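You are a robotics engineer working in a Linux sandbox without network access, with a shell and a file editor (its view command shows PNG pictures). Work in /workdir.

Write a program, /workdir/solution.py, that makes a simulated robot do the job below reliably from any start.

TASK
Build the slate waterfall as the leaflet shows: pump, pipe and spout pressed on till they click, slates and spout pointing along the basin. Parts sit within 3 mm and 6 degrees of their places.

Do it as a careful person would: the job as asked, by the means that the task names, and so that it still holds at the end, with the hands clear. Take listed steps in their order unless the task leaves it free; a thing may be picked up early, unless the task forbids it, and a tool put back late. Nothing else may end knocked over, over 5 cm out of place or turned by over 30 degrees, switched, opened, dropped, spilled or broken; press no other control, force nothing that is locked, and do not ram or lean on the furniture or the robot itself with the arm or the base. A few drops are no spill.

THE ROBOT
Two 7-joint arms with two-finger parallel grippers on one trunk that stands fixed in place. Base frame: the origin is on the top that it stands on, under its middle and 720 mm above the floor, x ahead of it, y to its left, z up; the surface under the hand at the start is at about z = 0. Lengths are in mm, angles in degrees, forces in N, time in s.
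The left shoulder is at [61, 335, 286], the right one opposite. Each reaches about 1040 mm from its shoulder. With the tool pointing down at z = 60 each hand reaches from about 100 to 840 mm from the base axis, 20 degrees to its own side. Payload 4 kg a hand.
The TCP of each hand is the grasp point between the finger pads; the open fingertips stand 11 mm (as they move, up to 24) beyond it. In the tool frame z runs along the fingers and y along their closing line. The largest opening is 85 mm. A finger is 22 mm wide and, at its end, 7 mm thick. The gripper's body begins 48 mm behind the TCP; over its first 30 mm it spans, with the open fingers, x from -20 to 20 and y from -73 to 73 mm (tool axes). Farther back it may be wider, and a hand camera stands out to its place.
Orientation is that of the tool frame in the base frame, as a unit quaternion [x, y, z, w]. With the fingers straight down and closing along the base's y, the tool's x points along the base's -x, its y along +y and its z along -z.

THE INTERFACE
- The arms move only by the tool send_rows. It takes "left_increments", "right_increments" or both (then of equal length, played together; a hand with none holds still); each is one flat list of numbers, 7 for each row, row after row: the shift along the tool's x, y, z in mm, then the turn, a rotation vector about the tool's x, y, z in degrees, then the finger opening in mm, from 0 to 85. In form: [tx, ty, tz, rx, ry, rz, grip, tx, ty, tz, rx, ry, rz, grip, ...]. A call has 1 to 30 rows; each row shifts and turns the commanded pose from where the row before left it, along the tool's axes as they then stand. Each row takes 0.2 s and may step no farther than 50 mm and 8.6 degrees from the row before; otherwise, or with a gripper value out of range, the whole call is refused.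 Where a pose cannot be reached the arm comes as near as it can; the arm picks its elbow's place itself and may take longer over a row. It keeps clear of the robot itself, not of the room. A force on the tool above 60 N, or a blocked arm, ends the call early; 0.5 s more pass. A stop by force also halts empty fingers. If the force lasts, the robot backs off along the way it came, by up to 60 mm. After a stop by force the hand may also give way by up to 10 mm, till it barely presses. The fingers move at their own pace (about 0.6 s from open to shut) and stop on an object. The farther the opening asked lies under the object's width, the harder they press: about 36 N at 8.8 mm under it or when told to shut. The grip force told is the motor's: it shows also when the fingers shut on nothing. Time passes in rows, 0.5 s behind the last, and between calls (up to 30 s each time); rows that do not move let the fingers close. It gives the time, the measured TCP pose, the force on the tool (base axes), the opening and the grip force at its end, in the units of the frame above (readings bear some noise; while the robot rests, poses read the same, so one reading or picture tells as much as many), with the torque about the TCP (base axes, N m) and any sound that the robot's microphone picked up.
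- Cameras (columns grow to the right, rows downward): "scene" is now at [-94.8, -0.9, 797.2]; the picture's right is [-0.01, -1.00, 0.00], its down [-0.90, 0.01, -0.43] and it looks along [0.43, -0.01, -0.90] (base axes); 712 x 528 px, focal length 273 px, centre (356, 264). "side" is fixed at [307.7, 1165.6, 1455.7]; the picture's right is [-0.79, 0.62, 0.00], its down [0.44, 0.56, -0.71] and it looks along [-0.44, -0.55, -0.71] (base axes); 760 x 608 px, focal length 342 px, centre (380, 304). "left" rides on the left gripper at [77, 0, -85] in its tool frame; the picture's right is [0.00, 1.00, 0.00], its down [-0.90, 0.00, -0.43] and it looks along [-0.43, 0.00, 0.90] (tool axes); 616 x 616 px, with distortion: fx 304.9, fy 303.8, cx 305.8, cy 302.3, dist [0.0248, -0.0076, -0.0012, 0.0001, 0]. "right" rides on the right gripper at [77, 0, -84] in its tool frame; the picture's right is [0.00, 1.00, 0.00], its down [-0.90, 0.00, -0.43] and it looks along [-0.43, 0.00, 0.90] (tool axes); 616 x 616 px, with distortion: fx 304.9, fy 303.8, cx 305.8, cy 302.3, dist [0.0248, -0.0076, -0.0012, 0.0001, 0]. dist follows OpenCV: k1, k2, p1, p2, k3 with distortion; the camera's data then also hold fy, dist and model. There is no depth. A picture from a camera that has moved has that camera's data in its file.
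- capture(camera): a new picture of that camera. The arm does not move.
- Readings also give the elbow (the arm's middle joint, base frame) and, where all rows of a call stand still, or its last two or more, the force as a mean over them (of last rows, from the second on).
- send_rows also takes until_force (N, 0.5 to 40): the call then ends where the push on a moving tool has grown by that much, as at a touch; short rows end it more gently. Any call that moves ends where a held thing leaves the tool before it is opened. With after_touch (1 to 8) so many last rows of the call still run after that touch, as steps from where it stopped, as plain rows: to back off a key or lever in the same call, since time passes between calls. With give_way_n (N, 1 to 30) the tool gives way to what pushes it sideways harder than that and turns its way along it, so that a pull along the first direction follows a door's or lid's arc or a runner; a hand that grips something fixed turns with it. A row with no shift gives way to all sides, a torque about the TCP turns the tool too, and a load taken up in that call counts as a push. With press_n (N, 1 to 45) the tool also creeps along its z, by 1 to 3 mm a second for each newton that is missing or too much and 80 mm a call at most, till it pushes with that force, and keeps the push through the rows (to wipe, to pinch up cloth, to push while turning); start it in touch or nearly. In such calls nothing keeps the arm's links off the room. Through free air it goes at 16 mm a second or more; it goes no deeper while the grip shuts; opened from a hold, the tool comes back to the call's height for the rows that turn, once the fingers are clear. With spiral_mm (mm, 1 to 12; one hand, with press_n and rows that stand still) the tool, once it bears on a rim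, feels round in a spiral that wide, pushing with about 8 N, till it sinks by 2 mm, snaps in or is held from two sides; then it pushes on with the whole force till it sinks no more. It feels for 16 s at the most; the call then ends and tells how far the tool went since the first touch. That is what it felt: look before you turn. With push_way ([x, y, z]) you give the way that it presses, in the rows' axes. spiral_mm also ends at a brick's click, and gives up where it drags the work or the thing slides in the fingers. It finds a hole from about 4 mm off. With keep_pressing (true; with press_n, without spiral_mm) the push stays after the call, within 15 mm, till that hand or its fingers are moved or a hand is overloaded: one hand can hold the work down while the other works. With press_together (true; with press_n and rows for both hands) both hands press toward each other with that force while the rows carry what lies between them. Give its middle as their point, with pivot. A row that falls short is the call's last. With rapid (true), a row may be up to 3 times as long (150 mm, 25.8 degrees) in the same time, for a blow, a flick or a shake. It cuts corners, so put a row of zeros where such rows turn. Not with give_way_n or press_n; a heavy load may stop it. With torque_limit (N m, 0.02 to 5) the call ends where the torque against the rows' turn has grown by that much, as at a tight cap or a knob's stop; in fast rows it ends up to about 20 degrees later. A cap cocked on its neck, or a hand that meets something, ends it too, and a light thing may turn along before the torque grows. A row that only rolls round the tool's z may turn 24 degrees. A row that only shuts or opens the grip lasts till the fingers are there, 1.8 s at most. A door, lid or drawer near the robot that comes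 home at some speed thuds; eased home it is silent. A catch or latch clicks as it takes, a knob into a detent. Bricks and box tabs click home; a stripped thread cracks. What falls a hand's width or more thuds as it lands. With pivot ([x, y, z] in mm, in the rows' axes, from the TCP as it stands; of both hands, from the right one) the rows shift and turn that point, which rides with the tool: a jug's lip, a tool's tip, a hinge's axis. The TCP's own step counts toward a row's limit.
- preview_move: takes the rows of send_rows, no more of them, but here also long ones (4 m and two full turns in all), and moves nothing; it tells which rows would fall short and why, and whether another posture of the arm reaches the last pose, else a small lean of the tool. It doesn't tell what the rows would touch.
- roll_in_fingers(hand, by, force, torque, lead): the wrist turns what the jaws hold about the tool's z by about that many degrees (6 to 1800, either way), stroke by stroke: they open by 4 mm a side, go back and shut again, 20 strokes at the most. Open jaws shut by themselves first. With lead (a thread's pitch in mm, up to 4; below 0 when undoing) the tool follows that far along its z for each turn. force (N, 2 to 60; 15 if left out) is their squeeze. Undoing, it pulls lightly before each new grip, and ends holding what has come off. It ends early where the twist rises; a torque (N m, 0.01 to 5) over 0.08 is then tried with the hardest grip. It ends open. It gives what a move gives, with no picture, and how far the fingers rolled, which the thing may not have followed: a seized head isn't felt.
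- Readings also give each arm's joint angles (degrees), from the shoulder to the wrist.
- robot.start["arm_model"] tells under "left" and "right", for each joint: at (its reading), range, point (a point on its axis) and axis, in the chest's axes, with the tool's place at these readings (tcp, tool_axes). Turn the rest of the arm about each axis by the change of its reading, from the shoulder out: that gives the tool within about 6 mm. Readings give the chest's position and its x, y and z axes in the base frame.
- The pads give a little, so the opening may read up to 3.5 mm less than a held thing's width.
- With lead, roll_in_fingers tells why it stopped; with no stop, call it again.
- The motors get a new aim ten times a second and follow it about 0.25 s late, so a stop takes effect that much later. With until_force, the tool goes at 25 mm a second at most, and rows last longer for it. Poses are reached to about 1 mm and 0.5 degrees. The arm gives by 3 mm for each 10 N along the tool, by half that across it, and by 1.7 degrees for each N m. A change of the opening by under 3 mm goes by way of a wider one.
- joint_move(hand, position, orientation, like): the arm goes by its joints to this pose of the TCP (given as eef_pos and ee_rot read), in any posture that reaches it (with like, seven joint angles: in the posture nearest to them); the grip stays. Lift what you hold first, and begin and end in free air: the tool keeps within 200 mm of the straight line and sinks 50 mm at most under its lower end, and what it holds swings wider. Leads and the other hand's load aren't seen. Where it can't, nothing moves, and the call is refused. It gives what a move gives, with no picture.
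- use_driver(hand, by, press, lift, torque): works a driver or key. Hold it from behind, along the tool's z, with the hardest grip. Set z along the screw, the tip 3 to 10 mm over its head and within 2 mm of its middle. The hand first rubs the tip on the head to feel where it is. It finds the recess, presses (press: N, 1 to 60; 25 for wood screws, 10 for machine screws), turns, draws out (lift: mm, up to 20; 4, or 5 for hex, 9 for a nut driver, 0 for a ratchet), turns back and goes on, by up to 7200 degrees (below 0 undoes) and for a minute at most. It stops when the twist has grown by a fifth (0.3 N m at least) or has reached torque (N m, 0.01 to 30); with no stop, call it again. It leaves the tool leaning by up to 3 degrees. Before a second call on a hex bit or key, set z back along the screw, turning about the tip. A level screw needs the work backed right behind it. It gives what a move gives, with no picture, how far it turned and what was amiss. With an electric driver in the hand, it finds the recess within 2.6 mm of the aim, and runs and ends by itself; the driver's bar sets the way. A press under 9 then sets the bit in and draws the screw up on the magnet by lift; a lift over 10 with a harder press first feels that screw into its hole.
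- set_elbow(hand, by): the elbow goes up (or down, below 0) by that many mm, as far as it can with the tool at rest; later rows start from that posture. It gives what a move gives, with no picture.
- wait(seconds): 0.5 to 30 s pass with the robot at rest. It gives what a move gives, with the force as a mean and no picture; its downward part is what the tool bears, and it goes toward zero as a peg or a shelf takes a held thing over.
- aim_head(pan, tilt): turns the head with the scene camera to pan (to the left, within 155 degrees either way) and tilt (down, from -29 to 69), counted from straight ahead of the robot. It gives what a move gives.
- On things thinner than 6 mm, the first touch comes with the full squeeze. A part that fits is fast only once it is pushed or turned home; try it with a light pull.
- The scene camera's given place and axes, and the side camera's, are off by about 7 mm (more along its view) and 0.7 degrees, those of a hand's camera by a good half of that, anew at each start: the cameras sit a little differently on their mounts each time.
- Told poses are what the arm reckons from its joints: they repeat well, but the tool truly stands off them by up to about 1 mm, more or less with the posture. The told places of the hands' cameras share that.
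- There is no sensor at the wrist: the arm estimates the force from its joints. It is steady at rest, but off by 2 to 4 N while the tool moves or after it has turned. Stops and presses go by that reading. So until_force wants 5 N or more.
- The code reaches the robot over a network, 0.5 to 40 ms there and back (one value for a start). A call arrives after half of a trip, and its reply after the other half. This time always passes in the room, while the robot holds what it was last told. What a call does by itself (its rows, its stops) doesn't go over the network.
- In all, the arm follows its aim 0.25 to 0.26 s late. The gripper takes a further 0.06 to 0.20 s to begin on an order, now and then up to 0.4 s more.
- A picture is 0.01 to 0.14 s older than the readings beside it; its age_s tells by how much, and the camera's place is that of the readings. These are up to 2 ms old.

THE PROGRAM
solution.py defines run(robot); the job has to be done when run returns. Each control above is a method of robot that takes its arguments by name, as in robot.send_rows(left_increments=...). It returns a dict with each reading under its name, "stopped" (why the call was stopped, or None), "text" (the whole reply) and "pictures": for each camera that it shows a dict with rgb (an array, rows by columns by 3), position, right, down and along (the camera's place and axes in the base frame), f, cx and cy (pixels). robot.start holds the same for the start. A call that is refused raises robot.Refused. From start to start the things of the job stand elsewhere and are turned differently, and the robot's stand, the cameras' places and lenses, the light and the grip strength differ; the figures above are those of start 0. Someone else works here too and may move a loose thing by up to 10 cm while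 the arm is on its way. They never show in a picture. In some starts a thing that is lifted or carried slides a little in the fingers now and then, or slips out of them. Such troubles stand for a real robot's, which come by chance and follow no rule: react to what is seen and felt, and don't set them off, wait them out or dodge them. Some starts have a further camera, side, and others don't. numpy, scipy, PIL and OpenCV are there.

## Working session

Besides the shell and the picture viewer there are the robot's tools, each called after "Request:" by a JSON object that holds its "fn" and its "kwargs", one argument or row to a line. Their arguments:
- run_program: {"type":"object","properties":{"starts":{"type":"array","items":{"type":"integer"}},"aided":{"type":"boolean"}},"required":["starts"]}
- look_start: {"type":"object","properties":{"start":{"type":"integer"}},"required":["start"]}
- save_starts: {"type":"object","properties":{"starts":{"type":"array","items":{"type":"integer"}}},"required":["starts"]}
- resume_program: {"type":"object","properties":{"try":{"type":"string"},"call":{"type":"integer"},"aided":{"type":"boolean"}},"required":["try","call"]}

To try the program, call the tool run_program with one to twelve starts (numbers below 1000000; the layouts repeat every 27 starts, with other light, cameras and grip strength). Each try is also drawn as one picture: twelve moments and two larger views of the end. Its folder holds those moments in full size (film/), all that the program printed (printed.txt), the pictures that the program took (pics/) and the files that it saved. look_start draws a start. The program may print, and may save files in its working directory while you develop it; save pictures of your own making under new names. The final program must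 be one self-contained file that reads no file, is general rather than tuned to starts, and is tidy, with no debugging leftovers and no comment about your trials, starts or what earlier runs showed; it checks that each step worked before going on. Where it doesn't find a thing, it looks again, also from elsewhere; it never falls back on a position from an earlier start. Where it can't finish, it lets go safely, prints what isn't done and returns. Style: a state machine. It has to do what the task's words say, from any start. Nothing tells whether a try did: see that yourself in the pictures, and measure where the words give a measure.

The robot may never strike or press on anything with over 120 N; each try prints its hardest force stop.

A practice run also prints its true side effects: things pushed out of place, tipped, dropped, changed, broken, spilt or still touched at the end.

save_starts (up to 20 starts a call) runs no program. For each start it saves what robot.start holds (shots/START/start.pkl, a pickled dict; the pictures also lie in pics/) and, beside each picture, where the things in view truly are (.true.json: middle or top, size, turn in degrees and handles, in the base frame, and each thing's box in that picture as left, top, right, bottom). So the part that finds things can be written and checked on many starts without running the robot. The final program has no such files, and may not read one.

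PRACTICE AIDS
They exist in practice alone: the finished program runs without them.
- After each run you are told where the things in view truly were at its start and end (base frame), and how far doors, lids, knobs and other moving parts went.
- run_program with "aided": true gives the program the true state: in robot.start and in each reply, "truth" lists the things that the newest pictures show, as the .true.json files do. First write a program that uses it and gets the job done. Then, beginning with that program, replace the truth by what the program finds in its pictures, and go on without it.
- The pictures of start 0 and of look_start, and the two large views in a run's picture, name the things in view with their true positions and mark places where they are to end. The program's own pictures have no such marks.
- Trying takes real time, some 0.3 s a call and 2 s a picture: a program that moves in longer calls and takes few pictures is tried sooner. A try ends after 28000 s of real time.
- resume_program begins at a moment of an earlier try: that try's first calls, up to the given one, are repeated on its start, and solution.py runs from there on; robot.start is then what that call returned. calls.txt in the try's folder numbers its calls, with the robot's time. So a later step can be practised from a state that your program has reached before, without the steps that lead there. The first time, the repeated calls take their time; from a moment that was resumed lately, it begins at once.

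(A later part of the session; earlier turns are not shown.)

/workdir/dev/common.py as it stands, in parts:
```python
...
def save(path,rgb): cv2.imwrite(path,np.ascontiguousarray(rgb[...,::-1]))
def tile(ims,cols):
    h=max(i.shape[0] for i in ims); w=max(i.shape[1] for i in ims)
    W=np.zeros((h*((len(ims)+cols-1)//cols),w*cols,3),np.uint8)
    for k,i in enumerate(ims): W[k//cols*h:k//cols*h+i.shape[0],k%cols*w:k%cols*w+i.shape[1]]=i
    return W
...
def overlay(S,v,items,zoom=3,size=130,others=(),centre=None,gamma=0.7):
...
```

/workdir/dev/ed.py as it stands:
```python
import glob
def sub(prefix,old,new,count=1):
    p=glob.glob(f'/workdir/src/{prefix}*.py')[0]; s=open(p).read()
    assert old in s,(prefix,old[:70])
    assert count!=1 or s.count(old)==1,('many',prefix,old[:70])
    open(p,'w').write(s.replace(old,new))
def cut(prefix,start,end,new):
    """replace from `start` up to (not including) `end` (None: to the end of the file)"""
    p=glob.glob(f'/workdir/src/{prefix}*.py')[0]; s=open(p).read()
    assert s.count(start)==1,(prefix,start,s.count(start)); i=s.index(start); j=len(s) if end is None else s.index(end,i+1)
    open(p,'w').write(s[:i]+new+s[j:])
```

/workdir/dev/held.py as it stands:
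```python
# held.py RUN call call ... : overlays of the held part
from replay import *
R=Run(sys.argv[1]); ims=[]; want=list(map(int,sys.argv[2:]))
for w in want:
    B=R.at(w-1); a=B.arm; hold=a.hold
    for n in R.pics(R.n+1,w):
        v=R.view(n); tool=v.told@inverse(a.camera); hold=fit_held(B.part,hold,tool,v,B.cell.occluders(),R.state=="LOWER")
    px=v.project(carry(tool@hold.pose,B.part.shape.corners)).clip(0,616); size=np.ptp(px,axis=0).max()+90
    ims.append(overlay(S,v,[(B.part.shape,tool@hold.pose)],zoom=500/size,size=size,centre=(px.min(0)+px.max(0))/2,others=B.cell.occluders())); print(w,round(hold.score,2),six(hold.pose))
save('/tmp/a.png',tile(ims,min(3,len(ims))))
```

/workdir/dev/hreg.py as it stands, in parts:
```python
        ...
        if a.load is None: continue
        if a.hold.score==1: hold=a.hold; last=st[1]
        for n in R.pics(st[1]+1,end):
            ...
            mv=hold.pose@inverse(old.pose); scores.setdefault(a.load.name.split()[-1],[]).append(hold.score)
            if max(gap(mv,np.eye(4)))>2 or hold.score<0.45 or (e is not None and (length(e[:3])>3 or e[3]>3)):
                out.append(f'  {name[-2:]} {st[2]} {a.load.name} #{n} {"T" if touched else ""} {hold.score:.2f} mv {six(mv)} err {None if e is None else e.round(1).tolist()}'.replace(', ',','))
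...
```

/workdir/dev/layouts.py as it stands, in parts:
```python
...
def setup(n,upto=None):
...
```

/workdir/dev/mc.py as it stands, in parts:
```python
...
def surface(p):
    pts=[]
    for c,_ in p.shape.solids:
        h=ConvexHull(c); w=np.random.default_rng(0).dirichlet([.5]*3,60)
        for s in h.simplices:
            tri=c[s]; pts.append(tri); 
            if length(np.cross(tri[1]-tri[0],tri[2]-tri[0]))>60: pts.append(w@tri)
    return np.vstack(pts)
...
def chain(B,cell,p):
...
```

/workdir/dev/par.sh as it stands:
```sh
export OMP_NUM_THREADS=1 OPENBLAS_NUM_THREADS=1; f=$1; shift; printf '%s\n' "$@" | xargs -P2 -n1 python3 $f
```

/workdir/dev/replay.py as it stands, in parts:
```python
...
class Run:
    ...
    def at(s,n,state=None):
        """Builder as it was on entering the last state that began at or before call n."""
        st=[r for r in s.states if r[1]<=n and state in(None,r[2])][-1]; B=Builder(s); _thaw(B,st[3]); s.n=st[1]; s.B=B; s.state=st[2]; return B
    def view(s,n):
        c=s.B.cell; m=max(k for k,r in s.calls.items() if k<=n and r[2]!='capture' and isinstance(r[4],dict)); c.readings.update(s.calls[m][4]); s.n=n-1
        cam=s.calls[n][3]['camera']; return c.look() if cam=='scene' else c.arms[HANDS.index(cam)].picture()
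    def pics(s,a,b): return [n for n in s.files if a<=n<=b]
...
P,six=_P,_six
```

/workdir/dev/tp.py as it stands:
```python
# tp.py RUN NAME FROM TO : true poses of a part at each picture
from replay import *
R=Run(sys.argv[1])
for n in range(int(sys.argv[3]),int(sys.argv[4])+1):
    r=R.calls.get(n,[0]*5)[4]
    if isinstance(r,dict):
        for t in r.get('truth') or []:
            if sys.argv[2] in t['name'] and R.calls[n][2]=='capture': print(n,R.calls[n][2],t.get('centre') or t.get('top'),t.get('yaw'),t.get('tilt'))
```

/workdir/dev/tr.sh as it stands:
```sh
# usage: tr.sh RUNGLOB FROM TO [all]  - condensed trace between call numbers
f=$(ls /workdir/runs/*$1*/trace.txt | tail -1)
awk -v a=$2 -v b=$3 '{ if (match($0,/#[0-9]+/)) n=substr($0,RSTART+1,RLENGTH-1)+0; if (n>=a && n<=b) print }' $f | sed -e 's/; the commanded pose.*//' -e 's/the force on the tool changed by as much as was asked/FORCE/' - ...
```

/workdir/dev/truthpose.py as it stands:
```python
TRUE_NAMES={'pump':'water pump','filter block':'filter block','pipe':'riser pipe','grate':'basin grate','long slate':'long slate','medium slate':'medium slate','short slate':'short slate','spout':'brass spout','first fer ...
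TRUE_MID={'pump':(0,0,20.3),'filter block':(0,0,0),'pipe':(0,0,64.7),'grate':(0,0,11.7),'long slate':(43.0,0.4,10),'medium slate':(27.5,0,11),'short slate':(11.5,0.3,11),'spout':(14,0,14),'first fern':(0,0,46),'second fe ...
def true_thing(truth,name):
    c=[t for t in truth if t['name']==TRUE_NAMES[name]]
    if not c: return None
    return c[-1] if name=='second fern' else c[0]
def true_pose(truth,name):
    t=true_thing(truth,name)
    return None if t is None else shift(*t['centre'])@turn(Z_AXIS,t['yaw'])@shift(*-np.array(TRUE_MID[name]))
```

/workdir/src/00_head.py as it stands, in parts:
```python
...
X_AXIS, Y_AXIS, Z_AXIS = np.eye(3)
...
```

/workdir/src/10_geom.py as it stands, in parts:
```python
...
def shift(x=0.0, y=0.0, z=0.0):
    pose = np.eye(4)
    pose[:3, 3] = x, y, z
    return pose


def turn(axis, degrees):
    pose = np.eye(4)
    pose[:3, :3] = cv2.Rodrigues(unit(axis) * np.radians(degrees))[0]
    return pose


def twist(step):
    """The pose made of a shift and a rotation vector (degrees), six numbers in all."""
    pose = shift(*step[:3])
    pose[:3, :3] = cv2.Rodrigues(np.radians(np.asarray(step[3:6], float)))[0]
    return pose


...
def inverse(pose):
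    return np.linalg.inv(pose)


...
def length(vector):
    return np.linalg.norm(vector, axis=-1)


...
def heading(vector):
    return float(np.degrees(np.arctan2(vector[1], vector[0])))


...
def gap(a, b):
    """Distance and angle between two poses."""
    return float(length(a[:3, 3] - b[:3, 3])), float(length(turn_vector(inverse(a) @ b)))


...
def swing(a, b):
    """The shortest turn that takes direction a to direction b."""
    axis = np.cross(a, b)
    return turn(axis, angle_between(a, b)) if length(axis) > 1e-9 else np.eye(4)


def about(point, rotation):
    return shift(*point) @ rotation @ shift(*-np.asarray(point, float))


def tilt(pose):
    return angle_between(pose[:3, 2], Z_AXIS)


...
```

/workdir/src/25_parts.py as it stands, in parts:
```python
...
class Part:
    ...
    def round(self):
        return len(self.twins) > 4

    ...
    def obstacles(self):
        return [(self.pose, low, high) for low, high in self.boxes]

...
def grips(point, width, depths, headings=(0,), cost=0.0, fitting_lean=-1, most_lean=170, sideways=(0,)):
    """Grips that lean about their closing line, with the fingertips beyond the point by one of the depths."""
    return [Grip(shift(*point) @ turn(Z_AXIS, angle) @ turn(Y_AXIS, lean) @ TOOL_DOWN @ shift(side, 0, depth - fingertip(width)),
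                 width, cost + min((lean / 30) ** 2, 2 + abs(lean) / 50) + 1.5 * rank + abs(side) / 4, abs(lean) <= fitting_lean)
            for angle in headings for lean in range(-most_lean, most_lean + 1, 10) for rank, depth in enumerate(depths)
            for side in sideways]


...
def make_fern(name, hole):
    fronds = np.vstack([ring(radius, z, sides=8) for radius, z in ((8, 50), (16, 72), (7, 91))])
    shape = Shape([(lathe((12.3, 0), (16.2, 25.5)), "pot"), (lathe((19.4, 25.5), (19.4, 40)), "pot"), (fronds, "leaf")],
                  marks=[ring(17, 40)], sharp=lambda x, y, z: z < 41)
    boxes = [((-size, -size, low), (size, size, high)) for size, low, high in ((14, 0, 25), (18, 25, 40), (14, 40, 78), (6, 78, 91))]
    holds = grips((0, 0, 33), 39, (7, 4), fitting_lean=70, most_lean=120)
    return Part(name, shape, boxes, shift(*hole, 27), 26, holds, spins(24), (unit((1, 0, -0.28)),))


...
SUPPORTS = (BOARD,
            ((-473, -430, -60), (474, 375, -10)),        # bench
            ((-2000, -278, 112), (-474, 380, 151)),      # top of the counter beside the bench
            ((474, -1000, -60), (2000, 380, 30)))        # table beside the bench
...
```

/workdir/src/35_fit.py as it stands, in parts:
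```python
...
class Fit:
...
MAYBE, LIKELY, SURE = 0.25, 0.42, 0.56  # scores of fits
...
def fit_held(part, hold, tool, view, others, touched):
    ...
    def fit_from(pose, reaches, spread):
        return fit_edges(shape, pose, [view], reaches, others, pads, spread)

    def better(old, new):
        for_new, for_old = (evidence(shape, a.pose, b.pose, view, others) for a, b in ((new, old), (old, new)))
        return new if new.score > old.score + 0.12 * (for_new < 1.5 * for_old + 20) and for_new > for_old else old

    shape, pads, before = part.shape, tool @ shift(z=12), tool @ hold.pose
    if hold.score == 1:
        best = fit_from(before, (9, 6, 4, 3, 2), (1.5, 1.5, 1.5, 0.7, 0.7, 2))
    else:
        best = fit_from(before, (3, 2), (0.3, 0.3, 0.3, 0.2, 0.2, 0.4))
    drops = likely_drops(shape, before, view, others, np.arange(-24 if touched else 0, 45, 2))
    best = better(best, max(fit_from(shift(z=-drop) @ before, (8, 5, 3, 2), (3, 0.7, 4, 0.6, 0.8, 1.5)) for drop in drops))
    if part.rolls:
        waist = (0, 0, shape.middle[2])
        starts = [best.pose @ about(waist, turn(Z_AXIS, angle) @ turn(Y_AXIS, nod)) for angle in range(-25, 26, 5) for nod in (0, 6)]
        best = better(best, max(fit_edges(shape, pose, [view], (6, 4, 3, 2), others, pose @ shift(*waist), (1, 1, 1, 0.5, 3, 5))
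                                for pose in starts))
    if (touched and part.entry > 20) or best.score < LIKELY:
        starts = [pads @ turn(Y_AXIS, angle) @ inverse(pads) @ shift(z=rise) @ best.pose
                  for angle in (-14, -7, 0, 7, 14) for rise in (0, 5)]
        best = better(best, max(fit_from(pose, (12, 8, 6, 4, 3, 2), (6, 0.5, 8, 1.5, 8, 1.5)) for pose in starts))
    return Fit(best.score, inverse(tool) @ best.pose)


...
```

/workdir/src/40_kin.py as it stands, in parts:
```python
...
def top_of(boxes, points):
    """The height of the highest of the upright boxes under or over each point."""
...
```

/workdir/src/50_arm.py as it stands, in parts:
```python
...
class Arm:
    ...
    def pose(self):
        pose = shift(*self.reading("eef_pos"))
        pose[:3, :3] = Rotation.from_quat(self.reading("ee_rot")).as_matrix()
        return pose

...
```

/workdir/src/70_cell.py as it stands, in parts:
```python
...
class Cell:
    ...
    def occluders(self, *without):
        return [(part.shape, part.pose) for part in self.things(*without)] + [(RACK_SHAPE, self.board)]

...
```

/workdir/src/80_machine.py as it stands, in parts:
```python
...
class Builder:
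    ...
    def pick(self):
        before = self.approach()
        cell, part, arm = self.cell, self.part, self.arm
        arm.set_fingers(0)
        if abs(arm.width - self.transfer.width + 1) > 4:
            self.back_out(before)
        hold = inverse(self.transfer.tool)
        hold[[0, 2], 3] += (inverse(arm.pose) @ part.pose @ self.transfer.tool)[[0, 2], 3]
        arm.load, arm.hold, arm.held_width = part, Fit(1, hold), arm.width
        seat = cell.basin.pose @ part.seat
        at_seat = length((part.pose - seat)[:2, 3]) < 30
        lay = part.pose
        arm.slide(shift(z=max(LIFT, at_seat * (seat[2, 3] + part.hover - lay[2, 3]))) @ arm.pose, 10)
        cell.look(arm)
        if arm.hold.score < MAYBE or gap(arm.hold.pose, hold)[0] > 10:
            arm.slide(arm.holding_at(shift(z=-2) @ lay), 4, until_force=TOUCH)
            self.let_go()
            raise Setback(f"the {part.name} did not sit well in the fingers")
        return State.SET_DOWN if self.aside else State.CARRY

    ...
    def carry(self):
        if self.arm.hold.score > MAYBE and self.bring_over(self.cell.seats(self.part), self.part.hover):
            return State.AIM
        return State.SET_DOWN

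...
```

```bash
cd /workdir/dev; sed -i 's/if max(gap(mv,np.eye(4)))>2 or hold.score<0.45 or (e is not None and (length(e\[:3\])>3 or e\[3\]>3)):/if hold.score<0.36 or (e is not None and (length(e[:3])>3.5 or e[3]>3)):/' hreg.py; timeout 570 bash par.sh hreg.py $(cd ../runs; ls -d 016_*) 2>&1 | tail -70
```

```text
Traceback (most recent call last):
  File "/workdir/dev/hreg.py", line 14, in <module>
    touched=any(isinstance(R.calls[m][4],dict) and (R.calls[m][4].get('stopped') or 'press_n' in R.calls[m][3]) for m in range(last+1,n)); last=n
                                                                                                                               ^^^^
NameError: name 'last' is not defined. Did you mean: 'list'?
Traceback (most recent call last):
  File "/workdir/dev/hreg.py", line 14, in <module>
    touched=any(isinstance(R.calls[m][4],dict) and (R.calls[m][4].get('stopped') or 'press_n' in R.calls[m][3]) for m in range(last+1,n)); last=n
                                                                                                                               ^^^^
NameError: name 'last' is not defined. Did you mean: 'list'?
Traceback (most recent call last):
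  File "/workdir/dev/hreg.py", line 14, in <module>
    touched=any(isinstance(R.calls[m][4],dict) and (R.calls[m][4].get('stopped') or 'press_n' in R.calls[m][3]) for m in range(last+1,n)); last=n
                                                                                                                               ^^^^
NameError: name 'last' is not defined. Did you mean: 'list'?
Traceback (most recent call last):
  File "/workdir/dev/hreg.py", line 14, in <module>
    touched=any(isinstance(R.calls[m][4],dict) and (R.calls[m][4].get('stopped') or 'press_n' in R.calls[m][3]) for m in range(last+1,n)); last=n
                                                                                                                               ^^^^
NameError: name 'last' is not defined. Did you mean: 'list'?
Traceback (most recent call last):
  File "/workdir/dev/hreg.py", line 14, in <module>
    touched=any(isinstance(R.calls[m][4],dict) and (R.calls[m][4].get('stopped') or 'press_n' in R.calls[m][3]) for m in range(last+1,n)); last=n
                                                                                                                               ^^^^
NameError: name 'last' is not defined. Did you mean: 'list'?
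Traceback (most recent call last):
  File "/workdir/dev/hreg.py", line 14, in <module>
    touched=any(isinstance(R.calls[m][4],dict) and (R.calls[m][4].get('stopped') or 'press_n' in R.calls[m][3]) for m in range(last+1,n)); last=n
                                                                                                                               ^^^^
NameError: name 'last' is not defined. Did you mean: 'list'?
Traceback (most recent call last):
  File "/workdir/dev/hreg.py", line 14, in <module>
    touched=any(isinstance(R.calls[m][4],dict) and (R.calls[m][4].get('stopped') or 'press_n' in R.calls[m][3]) for m in range(last+1,n)); last=n
                                                                                                                               ^^^^
NameError: name 'last' is not defined. Did you mean: 'list'?
Traceback (most recent call last):
  File "/workdir/dev/hreg.py", line 14, in <module>
    touched=any(isinstance(R.calls[m][4],dict) and (R.calls[m][4].get('stopped') or 'press_n' in R.calls[m][3]) for m in range(last+1,n)); last=n
                                                                                                                               ^^^^
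NameError: name 'last' is not defined. Did you mean: 'list'?
Traceback (most recent call last):
  File "/workdir/dev/hreg.py", line 14, in <module>
    touched=any(isinstance(R.calls[m][4],dict) and (R.calls[m][4].get('stopped') or 'press_n' in R.calls[m][3]) for m in range(last+1,n)); last=n
                                                                                                                               ^^^^
NameError: name 'last' is not defined. Did you mean: 'list'?
Traceback (most recent call last):
  File "/workdir/dev/hreg.py", line 14, in <module>
    touched=any(isinstance(R.calls[m][4],dict) and (R.calls[m][4].get('stopped') or 'press_n' in R.calls[m][3]) for m in range(last+1,n)); last=n
                                                                                                                               ^^^^
NameError: name 'last' is not defined. Did you mean: 'list'?
Traceback (most recent call last):
  File "/workdir/dev/hreg.py", line 14, in <module>
    touched=any(isinstance(R.calls[m][4],dict) and (R.calls[m][4].get('stopped') or 'press_n' in R.calls[m][3]) for m in range(last+1,n)); last=n
                                                                                                                               ^^^^
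NameError: name 'last' is not defined. Did you mean: 'list'?
Traceback (most recent call last):
  File "/workdir/dev/hreg.py", line 14, in <module>
    touched=any(isinstance(R.calls[m][4],dict) and (R.calls[m][4].get('stopped') or 'press_n' in R.calls[m][3]) for m in range(last+1,n)); last=n
                                                                                                                               ^^^^
NameError: name 'last' is not defined. Did you mean: 'list'?
```

```bash
cd /workdir/dev; sed -i "s/if a.hold.score==1: hold=a.hold; last=st\[1\]/if R.states[k-1][2]=='PICK': hold=a.hold; last=st[1]/" hreg.py; timeout 570 bash par.sh hreg.py $(cd ../runs; ls -d 016_*) 2>&1 | tail -60
```

```text
016_start101 53 55s rms [0.49 0.71 0.5  0.5 ] pum0.80 blo0.89 pip0.64 gra0.66 sla0.67 spo0.63 fer0.81
016_start100 52 56s rms [0.61 0.62 0.58 0.39] pum0.54 blo0.92 pip0.69 gra0.70 sla0.70 spo0.65 fer0.69
016_start102 75 61s rms [0.44 0.61 1.44 2.27] pip0.72 pum0.62 blo0.89 gra0.65 sla0.71 spo0.76 fer0.51
  02 AIM second fern #471  0.56 mv [-0.0,0.0,-0.0,0.0,0.0,0.0] err [0.6,-0.1,0.8,5.9]
  02 AIM second fern #473  0.55 mv [-0.0,0.0,-0.0,0.0,0.0,0.0] err [1.1,0.3,1.2,6.0]
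  02 AIM second fern #475  0.51 mv [0.0,0.0,0.0,-0.0,-0.0,0.0] err [0.4,0.1,3.0,5.9]
  02 LOWER second fern #477  0.55 mv [0.0,0.0,0.0,0.0,-0.0,0.0] err [0.3,0.2,3.2,5.9]
  02 LOWER second fern #522 T 0.62 mv [-0.0,0.0,0.0,-0.0,-0.0,0.0] err [0.4,-0.6,4.4,2.1]
  02 LOWER second fern #526 T 0.62 mv [-0.0,0.0,0.0,0.0,-0.0,0.0] err [0.4,-0.3,4.4,2.1]
  02 LOWER second fern #530 T 0.64 mv [-0.0,0.0,-0.0,0.0,-0.0,0.0] err [0.2,-0.6,4.5,2.1]
  02 LOWER second fern #534 T 0.62 mv [-0.0,0.0,0.0,-0.0,-0.0,0.0] err [0.4,-0.2,4.3,2.1]
  02 LOWER second fern #538 T 0.94 mv [1.6,-0.0,0.8,0.0,-9.4,0.0] err [1.5,0.5,3.3,6.9]
016_start103 63 60s rms [1.72 1.54 2.   0.85] pum0.68 blo0.91 pip0.37 gra0.80 sla0.77 spo0.41 fer0.76
  03 AIM grate #158  0.82 mv [-0.0,0.0,0.0,-0.0,-0.0,-0.0] err [3.3,-1.2,-1.9,0.1]
  03 AIM grate #160  0.82 mv [0.0,-0.0,-0.0,0.0,-0.0,-0.0] err [3.4,-1.2,-1.4,0.1]
  03 LOWER grate #169  0.83 mv [-0.0,-0.0,-0.1,0.0,-0.0,-0.1] err [3.0,-0.6,-2.0,0.1]
  03 AIM long slate #192  0.83 mv [-0.0,-0.0,0.0,0.0,0.0,0.0] err [2.2,-1.0,-2.6,0.2]
  03 AIM long slate #196  0.89 mv [-0.0,-0.0,0.0,-0.0,0.0,0.0] err [2.5,-1.2,-2.4,0.2]
  03 LOWER spout #312 T 0.41 mv [0.0,-0.0,0.0,-0.0,-0.0,-0.0] err [-4.2,5.8,-0.1,2.9]
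  03 LOWER spout #316 T 0.54 mv [1.0,-0.6,1.0,-3.0,0.8,-4.0] err [1.3,6.6,7.2,1.7]
016_start106 51 40s rms [1.15 0.73 0.47 0.29] pum0.69 blo0.93 pip0.73 gra0.67 sla0.71 spo0.73 fer0.83
016_start104 53 41s rms [0.56 0.7  0.68 0.33] pum0.75 blo0.94 pip0.72 gra0.70 sla0.73 spo0.66 fer0.75
016_start55 52 42s rms [1.01 0.76 0.75 0.64] pum0.70 blo0.91 pip0.71 gra0.69 sla0.67 spo0.71 fer0.60
016_start107 53 42s rms [0.41 0.65 0.89 0.89] pum0.68 blo0.96 pip0.62 gra0.72 sla0.75 spo0.57 fer0.46
016_start81 53 44s rms [0.37 0.73 0.56 0.24] pum0.63 blo0.94 pip0.70 gra0.67 sla0.70 spo0.68 fer0.81
016_start93 50 44s rms [0.94 1.11 1.82 0.49] pum0.68 blo0.94 pip0.70 gra0.75 sla0.70 spo0.68 fer0.72
016_start95 51 44s rms [0.49 0.58 1.05 0.38] pum0.82 blo0.93 pip0.61 gra0.72 sla0.75 spo0.54 fer0.77
016_start98 52 49s rms [0.51 0.87 0.95 0.29] pum0.75 blo0.81 pip0.67 gra0.67 sla0.69 spo0.79 fer0.73
```

```bash
cd /workdir/dev; python3 - <<'EOF'
from ed import *
sub('35','''    if hold.score == 1:
        best = fit_from(before, (9, 6, 4, 3, 2), (1.5, 1.5, 1.5, 0.7, 0.7, 2))
    else:
        best = fit_from(before, (3, 2), (0.3, 0.3, 0.3, 0.2, 0.2, 0.4))
''','''    if hold.score == 1:
        best, usual = fit_from(before, (9, 6, 4, 3, 2), (1.5, 1.5, 1.5, 0.7, 0.7, 2)), LIKELY
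    else:
        best, usual = fit_from(before, (3, 2), (0.3, 0.3, 0.3, 0.2, 0.2, 0.4)), max(LIKELY, hold.score - 0.12)
''')
sub('35','or best.score < LIKELY:','or best.score < usual:')
EOF
bash tr.sh 016_start103 296 322 all; python3 tp.py 016_start103 spout 300 320; python3 held.py 016_start103 309 312 316
```

```text
#296 pic 99 right
  held 0.80 moved [0.2,-0.1,0.2,-0.0,0.0,-0.2]
CARRY spout #296 t=546
#297 joint r  -> [575.9,-226.9,189.0] F[-1.1,1.2,-3.7] w22.3  
#298 joint r  -> [761.6,-366.1,179.8] F[-5.5,-1.1,1.2] w22.3  
AIM spout #298 t=557
#299 pic 100 right
  held 0.49 moved [-3.4,-0.3,-1.2,-0.5,16.8,-0.8]
#300 s r  -> [761.5,-321.4,180.0] F[-3.8,-1.3,3.3] w22.1  
#301 pic 101 right
  held 0.40 moved [0.0,0.0,0.0,0.0,-0.0,0.0]
#302 s r  -> [761.3,-381.4,179.7] F[-5.7,-0.2,2.3] w22.1  
#303 pic 102 right
  held 0.38 moved [0.0,0.0,0.0,0.0,-0.0,0.0]
  basin True [710.8,-348.0,-31.9] yaw 179.9 tilt 0.0
  goal-seat [0.2,-0.1,-0.2,0.0,0.0,-0.0]
LOWER spout #303 t=562
#304 s r  -> [758.9,-365.3,177.6] F[-4.8,-1.5,1.3] w22.1  
#305 pic 103 right
  held 0.38 moved [0.0,0.0,0.0,0.0,-0.0,0.0]
#306 s r  -> [758.7,-366.0,163.5] F[-4.0,-1.7,3.2] w22.1  
#307 s r UF12 -> [761.8,-365.5,159.0] F[1.1,-0.9,-0.5] w22.1 stopped in row 7: FORCE
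#308 pic 104 right
  held 0.52 moved [-4.7,0.1,3.0,0.2,17.3,0.2]
  left 22.2
#309 s r  -> [761.9,-365.0,165.1] F[1.1,0.3,-2.8] w22.1  
#310 s r  -> [752.4,-243.2,181.8] F[-8.6,22.3,-8.8] w22.1 stopped in row 2: the arm was blocked (upper arm on something outside)
#311 s r UF12 -> [742.4,-146.0,201.8] F[-10.8,-7.5,-12.6] w22.1 stopped in row 1: the arm was blocked (upper arm on something outside)
#312 pic 105 right
  held 0.43 moved [0.0,0.0,0.0,0.0,-0.0,0.0]
  left 60.7
#313 s r  -> [755.6,-152.7,230.8] F[1.7,-0.2,-1.1] w22.1  
#314 s r  -> [753.2,-166.3,229.3] F[-0.4,3.3,-0.2] w22.1 stopped in row 5: the arm was blocked (upper arm on something outside)
#315 s r UF12 -> [731.1,-60.9,286.9] F[6.7,7.7,-4.4] w22.1 stopped in row 1: the arm was blocked (upper arm on something outside)
#316 pic 106 right
  held 0.34 moved [0.0,0.0,0.0,0.0,-0.0,-0.0]
  left 142.6
#317 s r  -> [720.2,-21.2,320.0] F[0.6,-1.8,-3.2] w22.1  
#318 s r  -> [738.0,-199.7,304.5] F[0.7,0.0,-1.7] w22.1  
#319 s r  -> [754.0,-359.6,288.8] F[0.5,-0.7,-0.7] w22.1 stopped in row 28: the arm was blocked (forearm on something outside)
#320 s r UF12 -> [752.9,-361.0,287.3] F[0.6,-0.8,-1.0] w22.1 stopped in row 1: the arm was blocked (forearm on something outside)
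#321 pic 107 right
  held 0.47 moved [2.4,0.1,2.3,0.0,-0.0,0.0]
  left 139.4
#322 s r  -> [751.8,-365.0,292.0] F[1.1,-0.3,-1.3] w22.1  
301 capture [751.0, -323.0, 166.0] -171.0 2
303 capture [751.0, -383.0, 166.0] -171.0 2
305 capture [753.0, -367.0, 161.0] -172.0 19
308 capture [758.0, -368.0, 150.0] -167.0 3
312 capture [742.0, -155.0, 191.0] -150.0 6
316 capture [728.0, -72.0, 267.0] -137.0 13
309 0.5 [9.2, -0.2, 23.3, 169.7, -4.0, -56.6]
312 0.53 [11.0, -0.2, 25.0, 164.1, -3.9, -70.9]
316 0.66 [10.0, 0.1, 26.0, 162.2, -17.8, -60.6]
```

View /tmp/a.png

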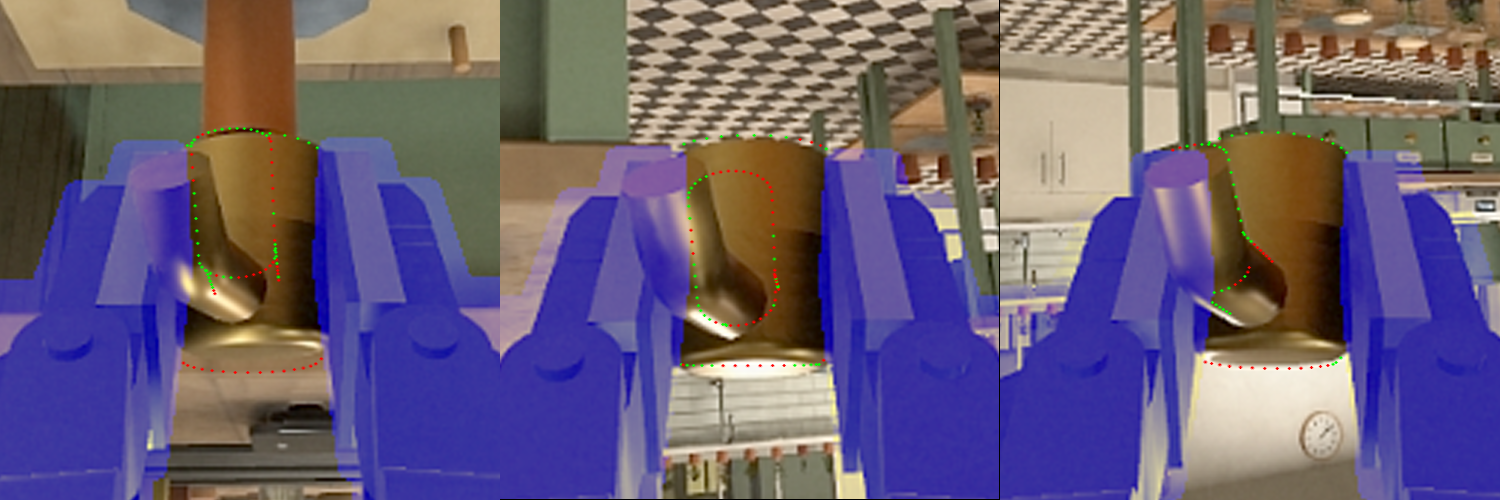

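```bash
cd /workdir/dev; cat > k2.py <<'EOF'
from replay import *
R=Run('016_start93'); B=R.at(390,'PLAN'); c=B.cell; part=B.part; ims=[]
print(P(inverse(c.basin.pose)@part.pose), carry(inverse(c.basin.pose)@part.pose,(0,0,91)))
for n in R.pics(383,390):
    v=R.view(n); ims.append(overlay(S,v,[(part.shape,part.pose)],zoom=1.3,size=350,others=c.occluders(part)))
save('/tmp/a.png',tile(ims,4))
for n in range(372,379): 
    r=R.calls[n][4]; print(n,R.calls[n][2],r.get('right_eef_pos'),r.get('right_width'),r.get('stopped'))
EOF
python3 k2.py
```

```text
[89.6, 6.1, 66.1] yaw -71.6 tilt 77.9 [ 12.2  -37.71  85.24]
372 send_rows [300.4, -442.0, 18.6] 38.5 None
373 send_rows [300.4, -441.7, 63.1] 38.5 None
374 capture None None None
375 joint_move [510.1, -348.4, 113.6] 33.5 None
376 joint_move [651.5, -299.0, 100.9] 30.4 None
377 send_rows [649.9, -299.6, 99.8] 47.3 None
378 send_rows [650.1, -299.4, 179.4] 47.3 None
```

View /tmp/a.png

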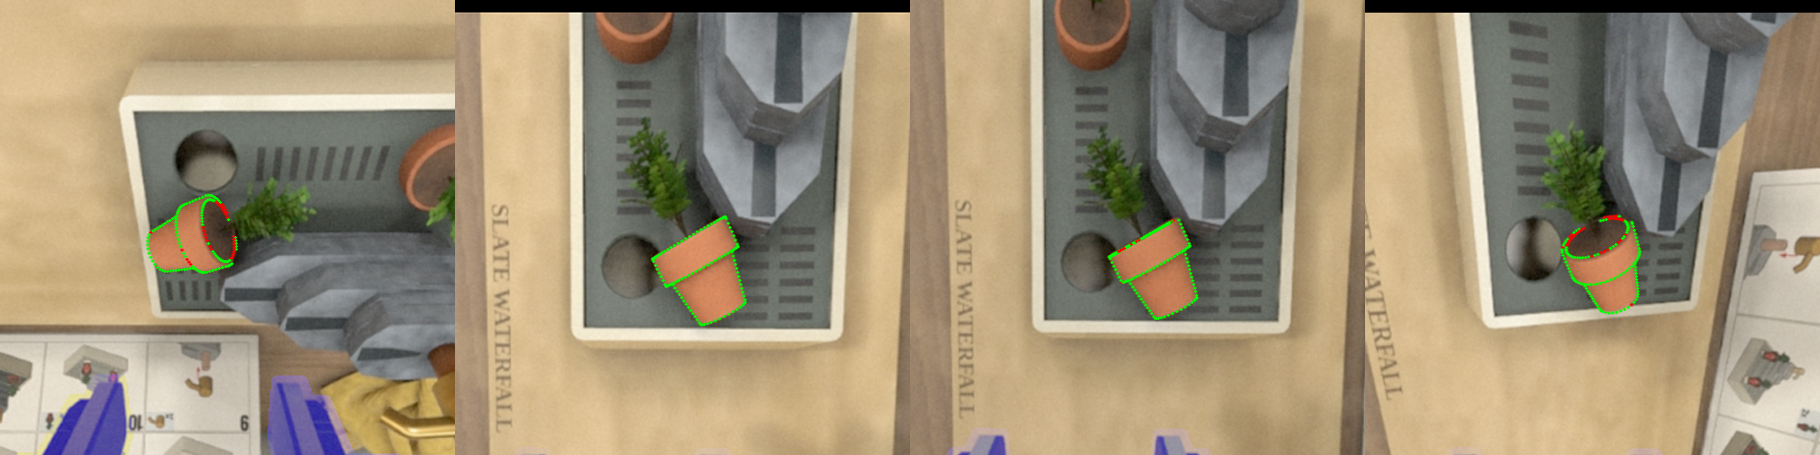

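```bash
cd /workdir/dev; cat slides.sh; for r in 012 015 016; do bash slides.sh $r; done | cut -c1-330
```

```text
for f in ../runs/$1*/trace.txt; do awk -v f=$f '/^[A-Z]/{st=$1" "$2" "$3" "$4} /pic [0-9]/{pic=$1} /^ *held/{l=$0; gsub(/[\[\],]/,""); m=0; for(i=4;i<=9;i++) if ($i>m||-$i>m) m=($i>0?$i:-$i); if (m>1.6||$2<0.4) print substr(f,9,12),st,pic,l}' $f | sed 's/  */ /g'; done
012_start62/ SET_DOWN pump #103 t=262 #107 held 0.68 moved [1.1, 0.0, 2.8, -0.0, 0.1, 0.4]
012_start62/ AIM pump #129 t=319 #130 held 0.87 moved [-2.2, 0.0, 6.3, 0.0, 1.1, -0.0]
012_start62/ LOWER grate #246 t=519 #248 held 0.75 moved [-2.9, 0.1, 6.6, 0.1, 0.5, 0.0]
012_start62/ AIM short slate #344 #345 held 0.76 moved [0.0, 0.1, 3.0, 0.0, -1.1, 0.6]
012_start63/ SET_DOWN filter block #150 #151 held 0.76 moved [2.0, 0.0, 0.3, -0.0, -3.0, 0.0]
012_start63/ AIM grate #278 t=640 #279 held 0.73 moved [-1.5, -0.0, 3.6, 0.1, 0.3, 0.2]
012_start63/ AIM medium slate #371 #372 held 0.81 moved [-0.1, 0.1, 2.4, -0.0, 0.3, 0.9]
012_start63/ AIM first fern #488 #489 held 0.85 moved [0.5, -0.0, 2.6, 0.1, 0.5, -0.1]
012_start63/ AIM second fern #519 #520 held 0.83 moved [0.6, -0.0, 6.9, 0.0, 0.3, -0.0]
012_start65/ CARRY pipe #188 t=475 #189 held 0.38 moved [0.0, 0.0, -0.0, -0.0, 0.0, -0.0]
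012_start65/ AIM pipe #191 t=479 #192 held 0.15 moved [-0.0, -0.0, -0.0, 0.0, -0.0, 0.0]
012_start65/ AIM pipe #191 t=479 #194 held 0.16 moved [-0.0, -0.0, -0.0, 0.0, 0.0, 0.0]
012_start65/ AIM pipe #191 t=479 #196 held 0.11 moved [0.0, 0.0, 0.0, 0.0, -0.0, 0.0]
012_start65/ LOWER pipe #196 t=483 #199 held 0.14 moved [0.0, 0.0, 0.0, -0.0, -0.0, -0.0]
012_start65/ LOWER pipe #196 t=483 #202 held 0.10 moved [-0.0, -0.0, -0.0, -0.0, 0.0, -0.0]
012_start65/ LOWER pipe #196 t=483 #206 held 0.32 moved [3.8, -0.0, 5.2, -0.0, -3.4, -0.0]
012_start65/ CARRY pipe #209 t=498 #210 held 0.30 moved [-0.0, 0.0, -0.0, 0.0, 0.0, 0.0]
012_start65/ AIM pipe #211 t=500 #212 held 0.33 moved [-0.0, 0.0, -0.0, 0.0, 0.0, 0.0]
012_start65/ AIM pipe #211 t=500 #214 held 0.32 moved [-0.0, 0.0, -0.0, 0.0, 0.0, 0.0]
012_start65/ AIM pipe #211 t=500 #216 held 0.23 moved [-0.0, 0.0, -0.0, -0.0, 0.0, 0.0]
012_start65/ LOWER pipe #216 t=503 #219 held 0.31 moved [-0.0, 0.0, -0.0, -0.0, 0.0, 0.0]
012_start65/ LOWER pipe #216 t=503 #222 held 0.36 moved [-0.0, -0.0, -0.0, 0.0, 0.0, 0.0]
012_start65/ SET_DOWN pipe #225 t=513 #226 held 0.12 moved [-0.0, 0.0, -0.0, 0.0, 0.0, 0.0]
012_start65/ SET_DOWN pipe #225 t=513 #229 held 0.07 moved [-0.0, 0.0, -0.0, 0.0, 0.0, 0.0]
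012_start69/ AIM pump #87 t=246 #92 held 0.83 moved [-0.6, -0.0, 2.6, 0.0, -5.6, -0.1]
012_start69/ SET_DOWN pump #133 t=297 #134 held 0.81 moved [0.8, 0.0, -4.4, 0.0, 9.0, 0.1]
012_start69/ SET_DOWN pump #133 t=297 #137 held 0.79 moved [-3.2, 0.1, 5.1, -0.0, -7.5, -0.0]
012_start78/ AIM pump #64 t=186 #67 held 0.86 moved [-0.4, 0.0, 5.4, 0.0, 0.1, -0.0]
015_start58/ AIM grate #210 t=442 #211 held 0.72 moved [-2.5, 0.0, 5.8, 0.1, 0.2, 0.1]
015_start58/ LOWER medium slate #279 #284 held 0.77 moved [-0.1, 0.0, 2.8, -0.0, 0.0, 0.5]
015_start61/ SET_DOWN long slate #309 #313 held 0.84 moved [0.3, -0.0, 13.7, 0.1, 1.0, 1.2]
015_start61/ AIM first fern #471 #476 held 0.84 moved [0.4, -0.0, 3.8, 0.0, 0.1, -0.0]
015_start64/ LOWER filter block #138 #144 held 0.18 moved [0.0, -0.0, 0.0, -0.0, 0.0, 0.0]
015_start64/ AIM medium slate #311 #312 held 0.78 moved [1.2, 0.0, 6.2, -0.0, -0.1, 0.7]
015_start65/ AIM pump #83 t=235 #84 held 0.89 moved [-0.2, -0.1, 4.1, 0.0, -0.0, -0.1]
015_start65/ AIM medium slate #286 #287 held 0.77 moved [-0.5, 0.0, 11.5, -0.0, -0.0, 1.2]
015_start67/ AIM grate #175 t=376 #176 held 0.72 moved [-3.3, 0.0, 7.9, 0.0, 0.3, 0.2]
015_start67/ AIM short slate #308 #309 held 0.74 moved [2.1, -0.1, 3.8, 0.2, -4.7, 0.5]
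015_start67/ PICK first fern #365 #374 held 0.64 moved [1.5, 0.3, 9.1, -0.0, 0.1, 0.0]
015_start67/ AIM second fern #407 #408 held 0.83 moved [-0.1, -0.0, 2.8, 0.0, 0.0, 0.0]
015_start78/ AIM pump #63 t=186 #64 held 0.90 moved [-0.5, -0.1, 4.9, 0.0, -0.0, -0.0]
015_start78/ LOWER filter block #164 #170 held 0.97 moved [0.4, -0.0, -1.7, 0.0, -0.0, -0.0]
016_start100 AIM grate #229 t=539 #230 held 0.71 moved [-1.6, -0.0, 3.7, 0.1, 0.1, 0.0]
016_start101 AIM pipe #161 t=379 #162 held 0.53 moved [0.2, 0.0, 1.9, 0.0, -0.0, -0.0]
016_start101 AIM spout #378 t=794 #379 held 0.70 moved [-0.8, -0.0, 4.1, -0.0, -0.0, 0.1]
016_start101 AIM first fern #409 #410 held 0.87 moved [0.4, -0.0, 2.8, -0.0, 0.0, 0.0]
016_start101 AIM second fern #465 #466 held 0.88 moved [-0.7, 0.0, 2.7, -0.0, 1.2, -0.0]
016_start102 PICK pipe #187 t=467 #195 held 0.87 moved [3.8, 0.1, 22.4, -0.1, -0.1, 0.1]
016_start102 AIM long slate #282 #283 held 0.84 moved [-0.3, 0.1, 5.5, 0.0, 0.5, 1.2]
016_start102 AIM long slate #282 #287 held 0.88 moved [-0.0, -0.0, 2.9, -0.0, 0.5, 0.0]
016_start102 AIM spout #408 t=870 #409 held 0.78 moved [0.2, -0.3, 0.3, -0.9, 0.4, 4.7]
016_start103 AIM pipe #123 t=245 #128 held 0.35 moved [0.0, 0.0, 0.0, -0.0, -0.0, -0.0]
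016_start103 LOWER pipe #128 t=250 #131 held 0.26 moved [-0.0, 0.0, -0.0, 0.0, 0.0, 0.0]
016_start103 LOWER pipe #128 t=250 #134 held 0.29 moved [-0.0, 0.0, -0.0, 0.0, 0.0, 0.0]
016_start103 LOWER grate #162 t=310 #164 held 0.85 moved [-2.3, 0.0, 2.8, -0.0, -0.0, -0.0]
016_start103 AIM spout #298 t=557 #299 held 0.49 moved [-3.4, -0.3, -1.2, -0.5, 16.8, -0.8]
016_start103 AIM spout #298 t=557 #303 held 0.38 moved [0.0, 0.0, 0.0, 0.0, -0.0, 0.0]
016_start103 LOWER spout #303 t=562 #305 held 0.38 moved [0.0, 0.0, 0.0, 0.0, -0.0, 0.0]
016_start103 LOWER spout #303 t=562 #308 held 0.52 moved [-4.7, 0.1, 3.0, 0.2, 17.3, 0.2]
016_start103 LOWER spout #303 t=562 #316 held 0.34 moved [0.0, 0.0, 0.0, 0.0, -0.0, -0.0]
016_start103 LOWER spout #303 t=562 #321 held 0.47 moved [2.4, 0.1, 2.3, 0.0, -0.0, 0.0]
016_start103 LOWER spout #303 t=562 #329 held 0.38 moved [-0.0, 0.0, -0.0, 0.0, 0.0, 0.0]
016_start103 RECOVER spout #335 t=617 #336 held 0.34 moved [0.0, 0.0, 0.0, 0.0, -0.0, 0.0]
016_start107 PICK pipe #152 t=374 #160 held 0.77 moved [4.2, -0.2, 29.7, 0.1, -0.1, -0.1]
016_start107 LOWER grate #217 t=478 #232 held 0.81 moved [-1.4, -0.3, 3.7, 0.2, -0.2, -0.1]
016_start107 AIM long slate #256 #257 held 0.81 moved [-0.4, 0.0, 2.8, 0.0, 0.8, 0.8]
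016_start107 LOWER medium slate #296 #303 held 0.75 moved [-0.7, 0.1, 6.8, -0.0, -0.1, 1.0]
016_start55/ AIM pump #67 t=186 #68 held 0.85 moved [0.5, 0.0, 4.8, -0.0, -0.0, -0.0]
016_start93/ AIM pump #43 t=120 #44 held 0.90 moved [-0.6, 0.0, 6.2, -0.0, 0.0, 0.0]
016_start93/ AIM medium slate #213 #214 held 0.83 moved [0.0, -0.1, 6.6, -0.0, 0.1, 0.8]
016_start93/ PICK second fern #366 #374 held 0.81 moved [2.3, -0.2, 6.8, 0.0, 0.2, -0.1]
```

```bash
cd /workdir/dev; cat mc.py; grep -h "slipped\|did not sit" ../runs/01[2-6]*/printed.txt | sed 's/^#[0-9]* //' | sort | uniq -c | sort -rn
```

```text
from layouts import *
from scipy.optimize import minimize
def surface(p):
    pts=[]
    for c,_ in p.shape.solids:
        h=ConvexHull(c); w=np.random.default_rng(0).dirichlet([.5]*3,60)
        for s in h.simplices:
            tri=c[s]; pts.append(tri); 
            if length(np.cross(tri[1]-tri[0],tri[2]-tri[0]))>60: pts.append(w@tri)
    return np.vstack(pts)
def rest(cell,p,pose):
    pts=surface(p); boxes=[(cell.board,*b) for b in SUPPORTS[:2]]; com=np.array(p.shape.middle)*[1,1,.7]
    def at(x):
        q=about(carry(pose,com),twist([0,0,0,x[0],x[1],0]))@pose; w=carry(q,pts)
        return shift(z=(np.maximum(top_of(boxes,w),cell.board[2,3]-10)-w[:,2]).max())@q
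    r=minimize(lambda x:carry(at(x),com)[2],[0,0],method='Nelder-Mead',options=dict(initial_simplex=[[0,0],[3,0],[0,3]],xatol=.2,fatol=.01))
    return at(r.x if length(r.x)>2 else (0,0))
def chain(B,cell,p):
    s=''
    for _ in range(6):
        pl=B.planner.best_plan(p)
        if pl is None: return s+'FAIL'
        T=pl.transfer; q=pl.part; s+=f"{pl.state.name[0]}{'' if q is p else q.name[:3]}:{T.arm.name[0]}{pl.cost:.0f} "
        if not pl.places: return s
        q.pose=rest(cell,q,pl.places[place_options(cell.space(T.arm,q),q,pl.places,LIFT,[T])[1][0].argmin()])
    return s+'FAIL-LOOP'
if __name__=='__main__':
  for seed in map(int,sys.argv[1:]):
    rng=np.random.default_rng(seed); n=rng.integers(27); k=rng.choice([0,0,1,1,3,4,5,6,7,8,9]); B,cell=setup(n,k); p=cell.kit[k]; t=time.time(); clutter=B.planner.clutter(p); old=p.pose
    for _ in range(300):
        d=rng.uniform(-100,100,2); q=shift(*d)@about(p.middle,turn(Z_AXIS,rng.uniform(0,360) if k!=3 else rng.uniform(-30,30)))@levelled(old,p.shape.middle)
        loc=carry(inverse(cell.board)@q,p.shape.middle)
        if length(d)>100 or abs(loc[0])>460 or not -250<loc[1]<135: continue
        if clutter.clearance(*placed_balls([cell.on_floor(p,q)],p.balls()))[0]>2: p.pose=rest(cell,p,q); break
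    loc=carry(inverse(cell.board),p.middle); d=f'{seed} L{n} {p.name} {loc[:2].round()} yaw {heading((inverse(cell.board)@p.pose)[:3,0]):.0f} tilt {tilt(p.pose):.0f}:'
    print(d,chain(B,cell,p),f'[{time.time()-t:.0f}s]',flush=True)
      3 CARRY: the short slate slipped out of the fingers
      2 PICK: the pipe did not sit well in the fingers
      2 CARRY: the second fern slipped out of the fingers
      2 CARRY: the grate slipped out of the fingers
      1 SET_DOWN: the spout slipped out of the fingers
      1 SET_DOWN: the filter block slipped out of the fingers
      1 PICK: the short slate slipped out of the fingers
      1 PICK: the pump slipped out of the fingers
      1 PICK: the medium slate slipped out of the fingers
      1 PICK: the long slate slipped out of the fingers
      1 PICK: the grate slipped out of the fingers
      1 CARRY: the pump slipped out of the fingers
      1 CARRY: the pipe slipped out of the fingers
      1 CARRY: the long slate slipped out of the fingers
```

```bash
cd /workdir/dev; cat layouts.py; python3 - <<'EOF'
from ed import *
sub('25','''    holds = grips((0, 0, 33), 39, (7, 4), fitting_lean=70, most_lean=120)
''','''    holds = grips((0, 0, 33), 39, (7, 4), fitting_lean=70, most_lean=120) + grips((0, 0, 5), 29, (7, 3), cost=2, sideways=(-6, 0, 6))
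''')
sub('80','gap(arm.hold.pose, hold)[0] > 10','gap(arm.hold.pose, hold)[0] > 6')
EOF
cat > mb.py <<'EOF'
# drops in or on the basin
from mc import *
def rest2(cell,p,pose):
    pts=surface(p); boxes=[(cell.board,*b) for b in SUPPORTS[:2]]+cell.obstacles(*(q for q in cell.kit if not q.fitted)); com=np.array(p.shape.middle)*[1,1,.5 if 'fern' in p.name else 1]
    if 'fern' in p.name: pts=pts[pts[:,2]<41]
    def at(x):
        q=about(carry(pose,com),twist([0,0,0,x[0],x[1],0]))@pose; w=carry(q,pts)
        return shift(z=(np.maximum(top_of(boxes,w),cell.board[2,3]-10)-w[:,2]).max())@q
    r=minimize(lambda x:carry(at(x),com)[2],[0,0],method='Nelder-Mead',options=dict(initial_simplex=[[0,0],[3,0],[0,3]],xatol=.2,fatol=.01))
    return at(r.x if length(r.x)>2 else (0,0)),length(r.x)
def case(seed):
    rng=np.random.default_rng(seed); n=rng.integers(27); k=[0,1,2,4,5,6,7,8,9,9][seed%10]; B,cell=setup(n,k); p=cell.kit[k]
    for _ in range(100):
        faces=[-Z_AXIS]*2+list(p.sides) if k!=2 else [X_AXIS]
        if 'slate' in p.name: faces=[-Z_AXIS]
        if 'fern' in p.name: faces=[-Z_AXIS]+list(p.sides)*2
        q=turn(Z_AXIS,rng.uniform(0,360))@swing(faces[rng.integers(len(faces))],-Z_AXIS)
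        q=cell.basin.pose@shift(rng.uniform(-85,85),rng.uniform(-55,55),0)@q@shift(*-p.shape.middle*([1,1,.5] if 'fern' in p.name else 1))
        q,t=rest2(cell,p,q)
        if t<25: break
    p.pose=q; return n,B,cell,p
if __name__=='__main__':
  for seed in map(int,sys.argv[1:]):
    n,B,cell,p=case(seed); t=time.time(); rel=inverse(cell.basin.pose)@p.pose
    print(f'{seed} L{n} {p.name} {carry(rel,p.shape.middle).round()} yaw {heading(rel[:3,0]):.0f} tilt {tilt(p.pose):.0f}:',chain(B,cell,p),f'[{time.time()-t:.0f}s]',flush=True)
EOF
timeout 570 bash par.sh mb.py $(seq 0 79) > /tmp/mb.txt 2>&1; wc -l /tmp/mb.txt; grep -v "P:[lr][0-9]  \[" /tmp/mb.txt | cut -c1-150 | sort -k3,4
```

```text
from common import *
if 'sol' not in sys.modules: load_src()
S=sys.modules['sol']; from sol import *
exec(open('/workdir/dev/truthpose.py').read())
np.set_printoptions(suppress=True,precision=1)
def layout(n):
    T=[]
    for f in glob.glob(f'/workdir/shots/{n}/pics/*.true.json')+[g for k in range(n+27,300,27) for g in glob.glob(f'/workdir/shots/{k}/pics/*.true.json')]:
        for t in json.load(open(f))['things']:
            if 'centre' in t and not any(u['name']==t['name'] and u['centre']==t['centre'] for u in T): T.append(t)
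    basin=true_pose(T,'basin'); basin=shift(710,-347,-30)@turn(Z_AXIS,180) if basin is None else basin; board=basin@shift(85,0,0); P={'basin':basin}
    solid=Boxes([(board,np.add(lo,(0,0,-100)),hi) for lo,hi in SUPPORTS])
    for p in make_kit():
        t=true_thing(T,p.name)
        if t is None or (p.name=='second fern' and t is true_thing(T,'first fern')): P[p.name]=None; continue
        pose=true_pose(T,p.name)
        if t['tilt']:
            c=[]
            for a in range(0,360,5):
                R=turn((np.cos(np.radians(a)),np.sin(np.radians(a)),0),t['tilt']); R=turn(Z_AXIS,t['yaw']-heading(R[:3,0]))@R if not p.round and t['tilt']<80 else R@turn(Z_AXIS,a-90)
                q=shift(*t['centre'])@R@shift(*-np.array(TRUE_MID[p.name])); cl=solid.clearance(carry(q,p.shape.points),0)
                out=(np.array(t['centre'])-board[:3,3])@board[:3,:3]; out=board[:3,0]*np.sign(out[0]) if abs(out[0])-425>abs(out[1])-140 else board[:3,1]*np.sign(out[1])
                c.append((abs(cl)*.3-unit(q[:3,2]*[1,1,0])@out*3,a,q))
            pose=min(c)[2]
        P[p.name]=pose
    return board,P
def setup(n,upto=None):
    st=pickle.load(open(f'/workdir/shots/{n}/start.pkl','rb')); B=Builder(types.SimpleNamespace(start=st)); cell=B.cell
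    cell.board,P=layout(n); cell.surveyed=True
    for p in cell.kit+[cell.basin]: p.pose=P[p.name]
    for a in cell.arms:
        a.rest=a.waiting_posture(0,220,220); a.mount.calibrated=length(a.chain.shoulder-cell.basin.middle)<850
    for a in cell.arms:
        if all(b.mount.calibrated for b in cell.arms): cell.make_room(a)
        cell.readings[a.name+'_joint angles']=a.rest
    for p in cell.kit[:upto or 0]: p.fitted=True
    cell.move_basin(cell.basin.pose)
    return B,cell
80 /tmp/mb.txt
54 L8 medium slate [ 36. -39.  66.] yaw 171 tilt 3: FAIL [0s]
32 L23 pipe [-21. -19.  20.] yaw 19 tilt 95: FAIL [0s]
72 L25 pipe [-46. -42.  40.] yaw 178 tilt 114: P:l11  [16s]
56 L9 spout [82. 25. 62.] yaw 6 tilt 90: D:r10 P:l10 P:l10 P:l10 P:l10 P:l10 FAIL-LOOP [238s]
```

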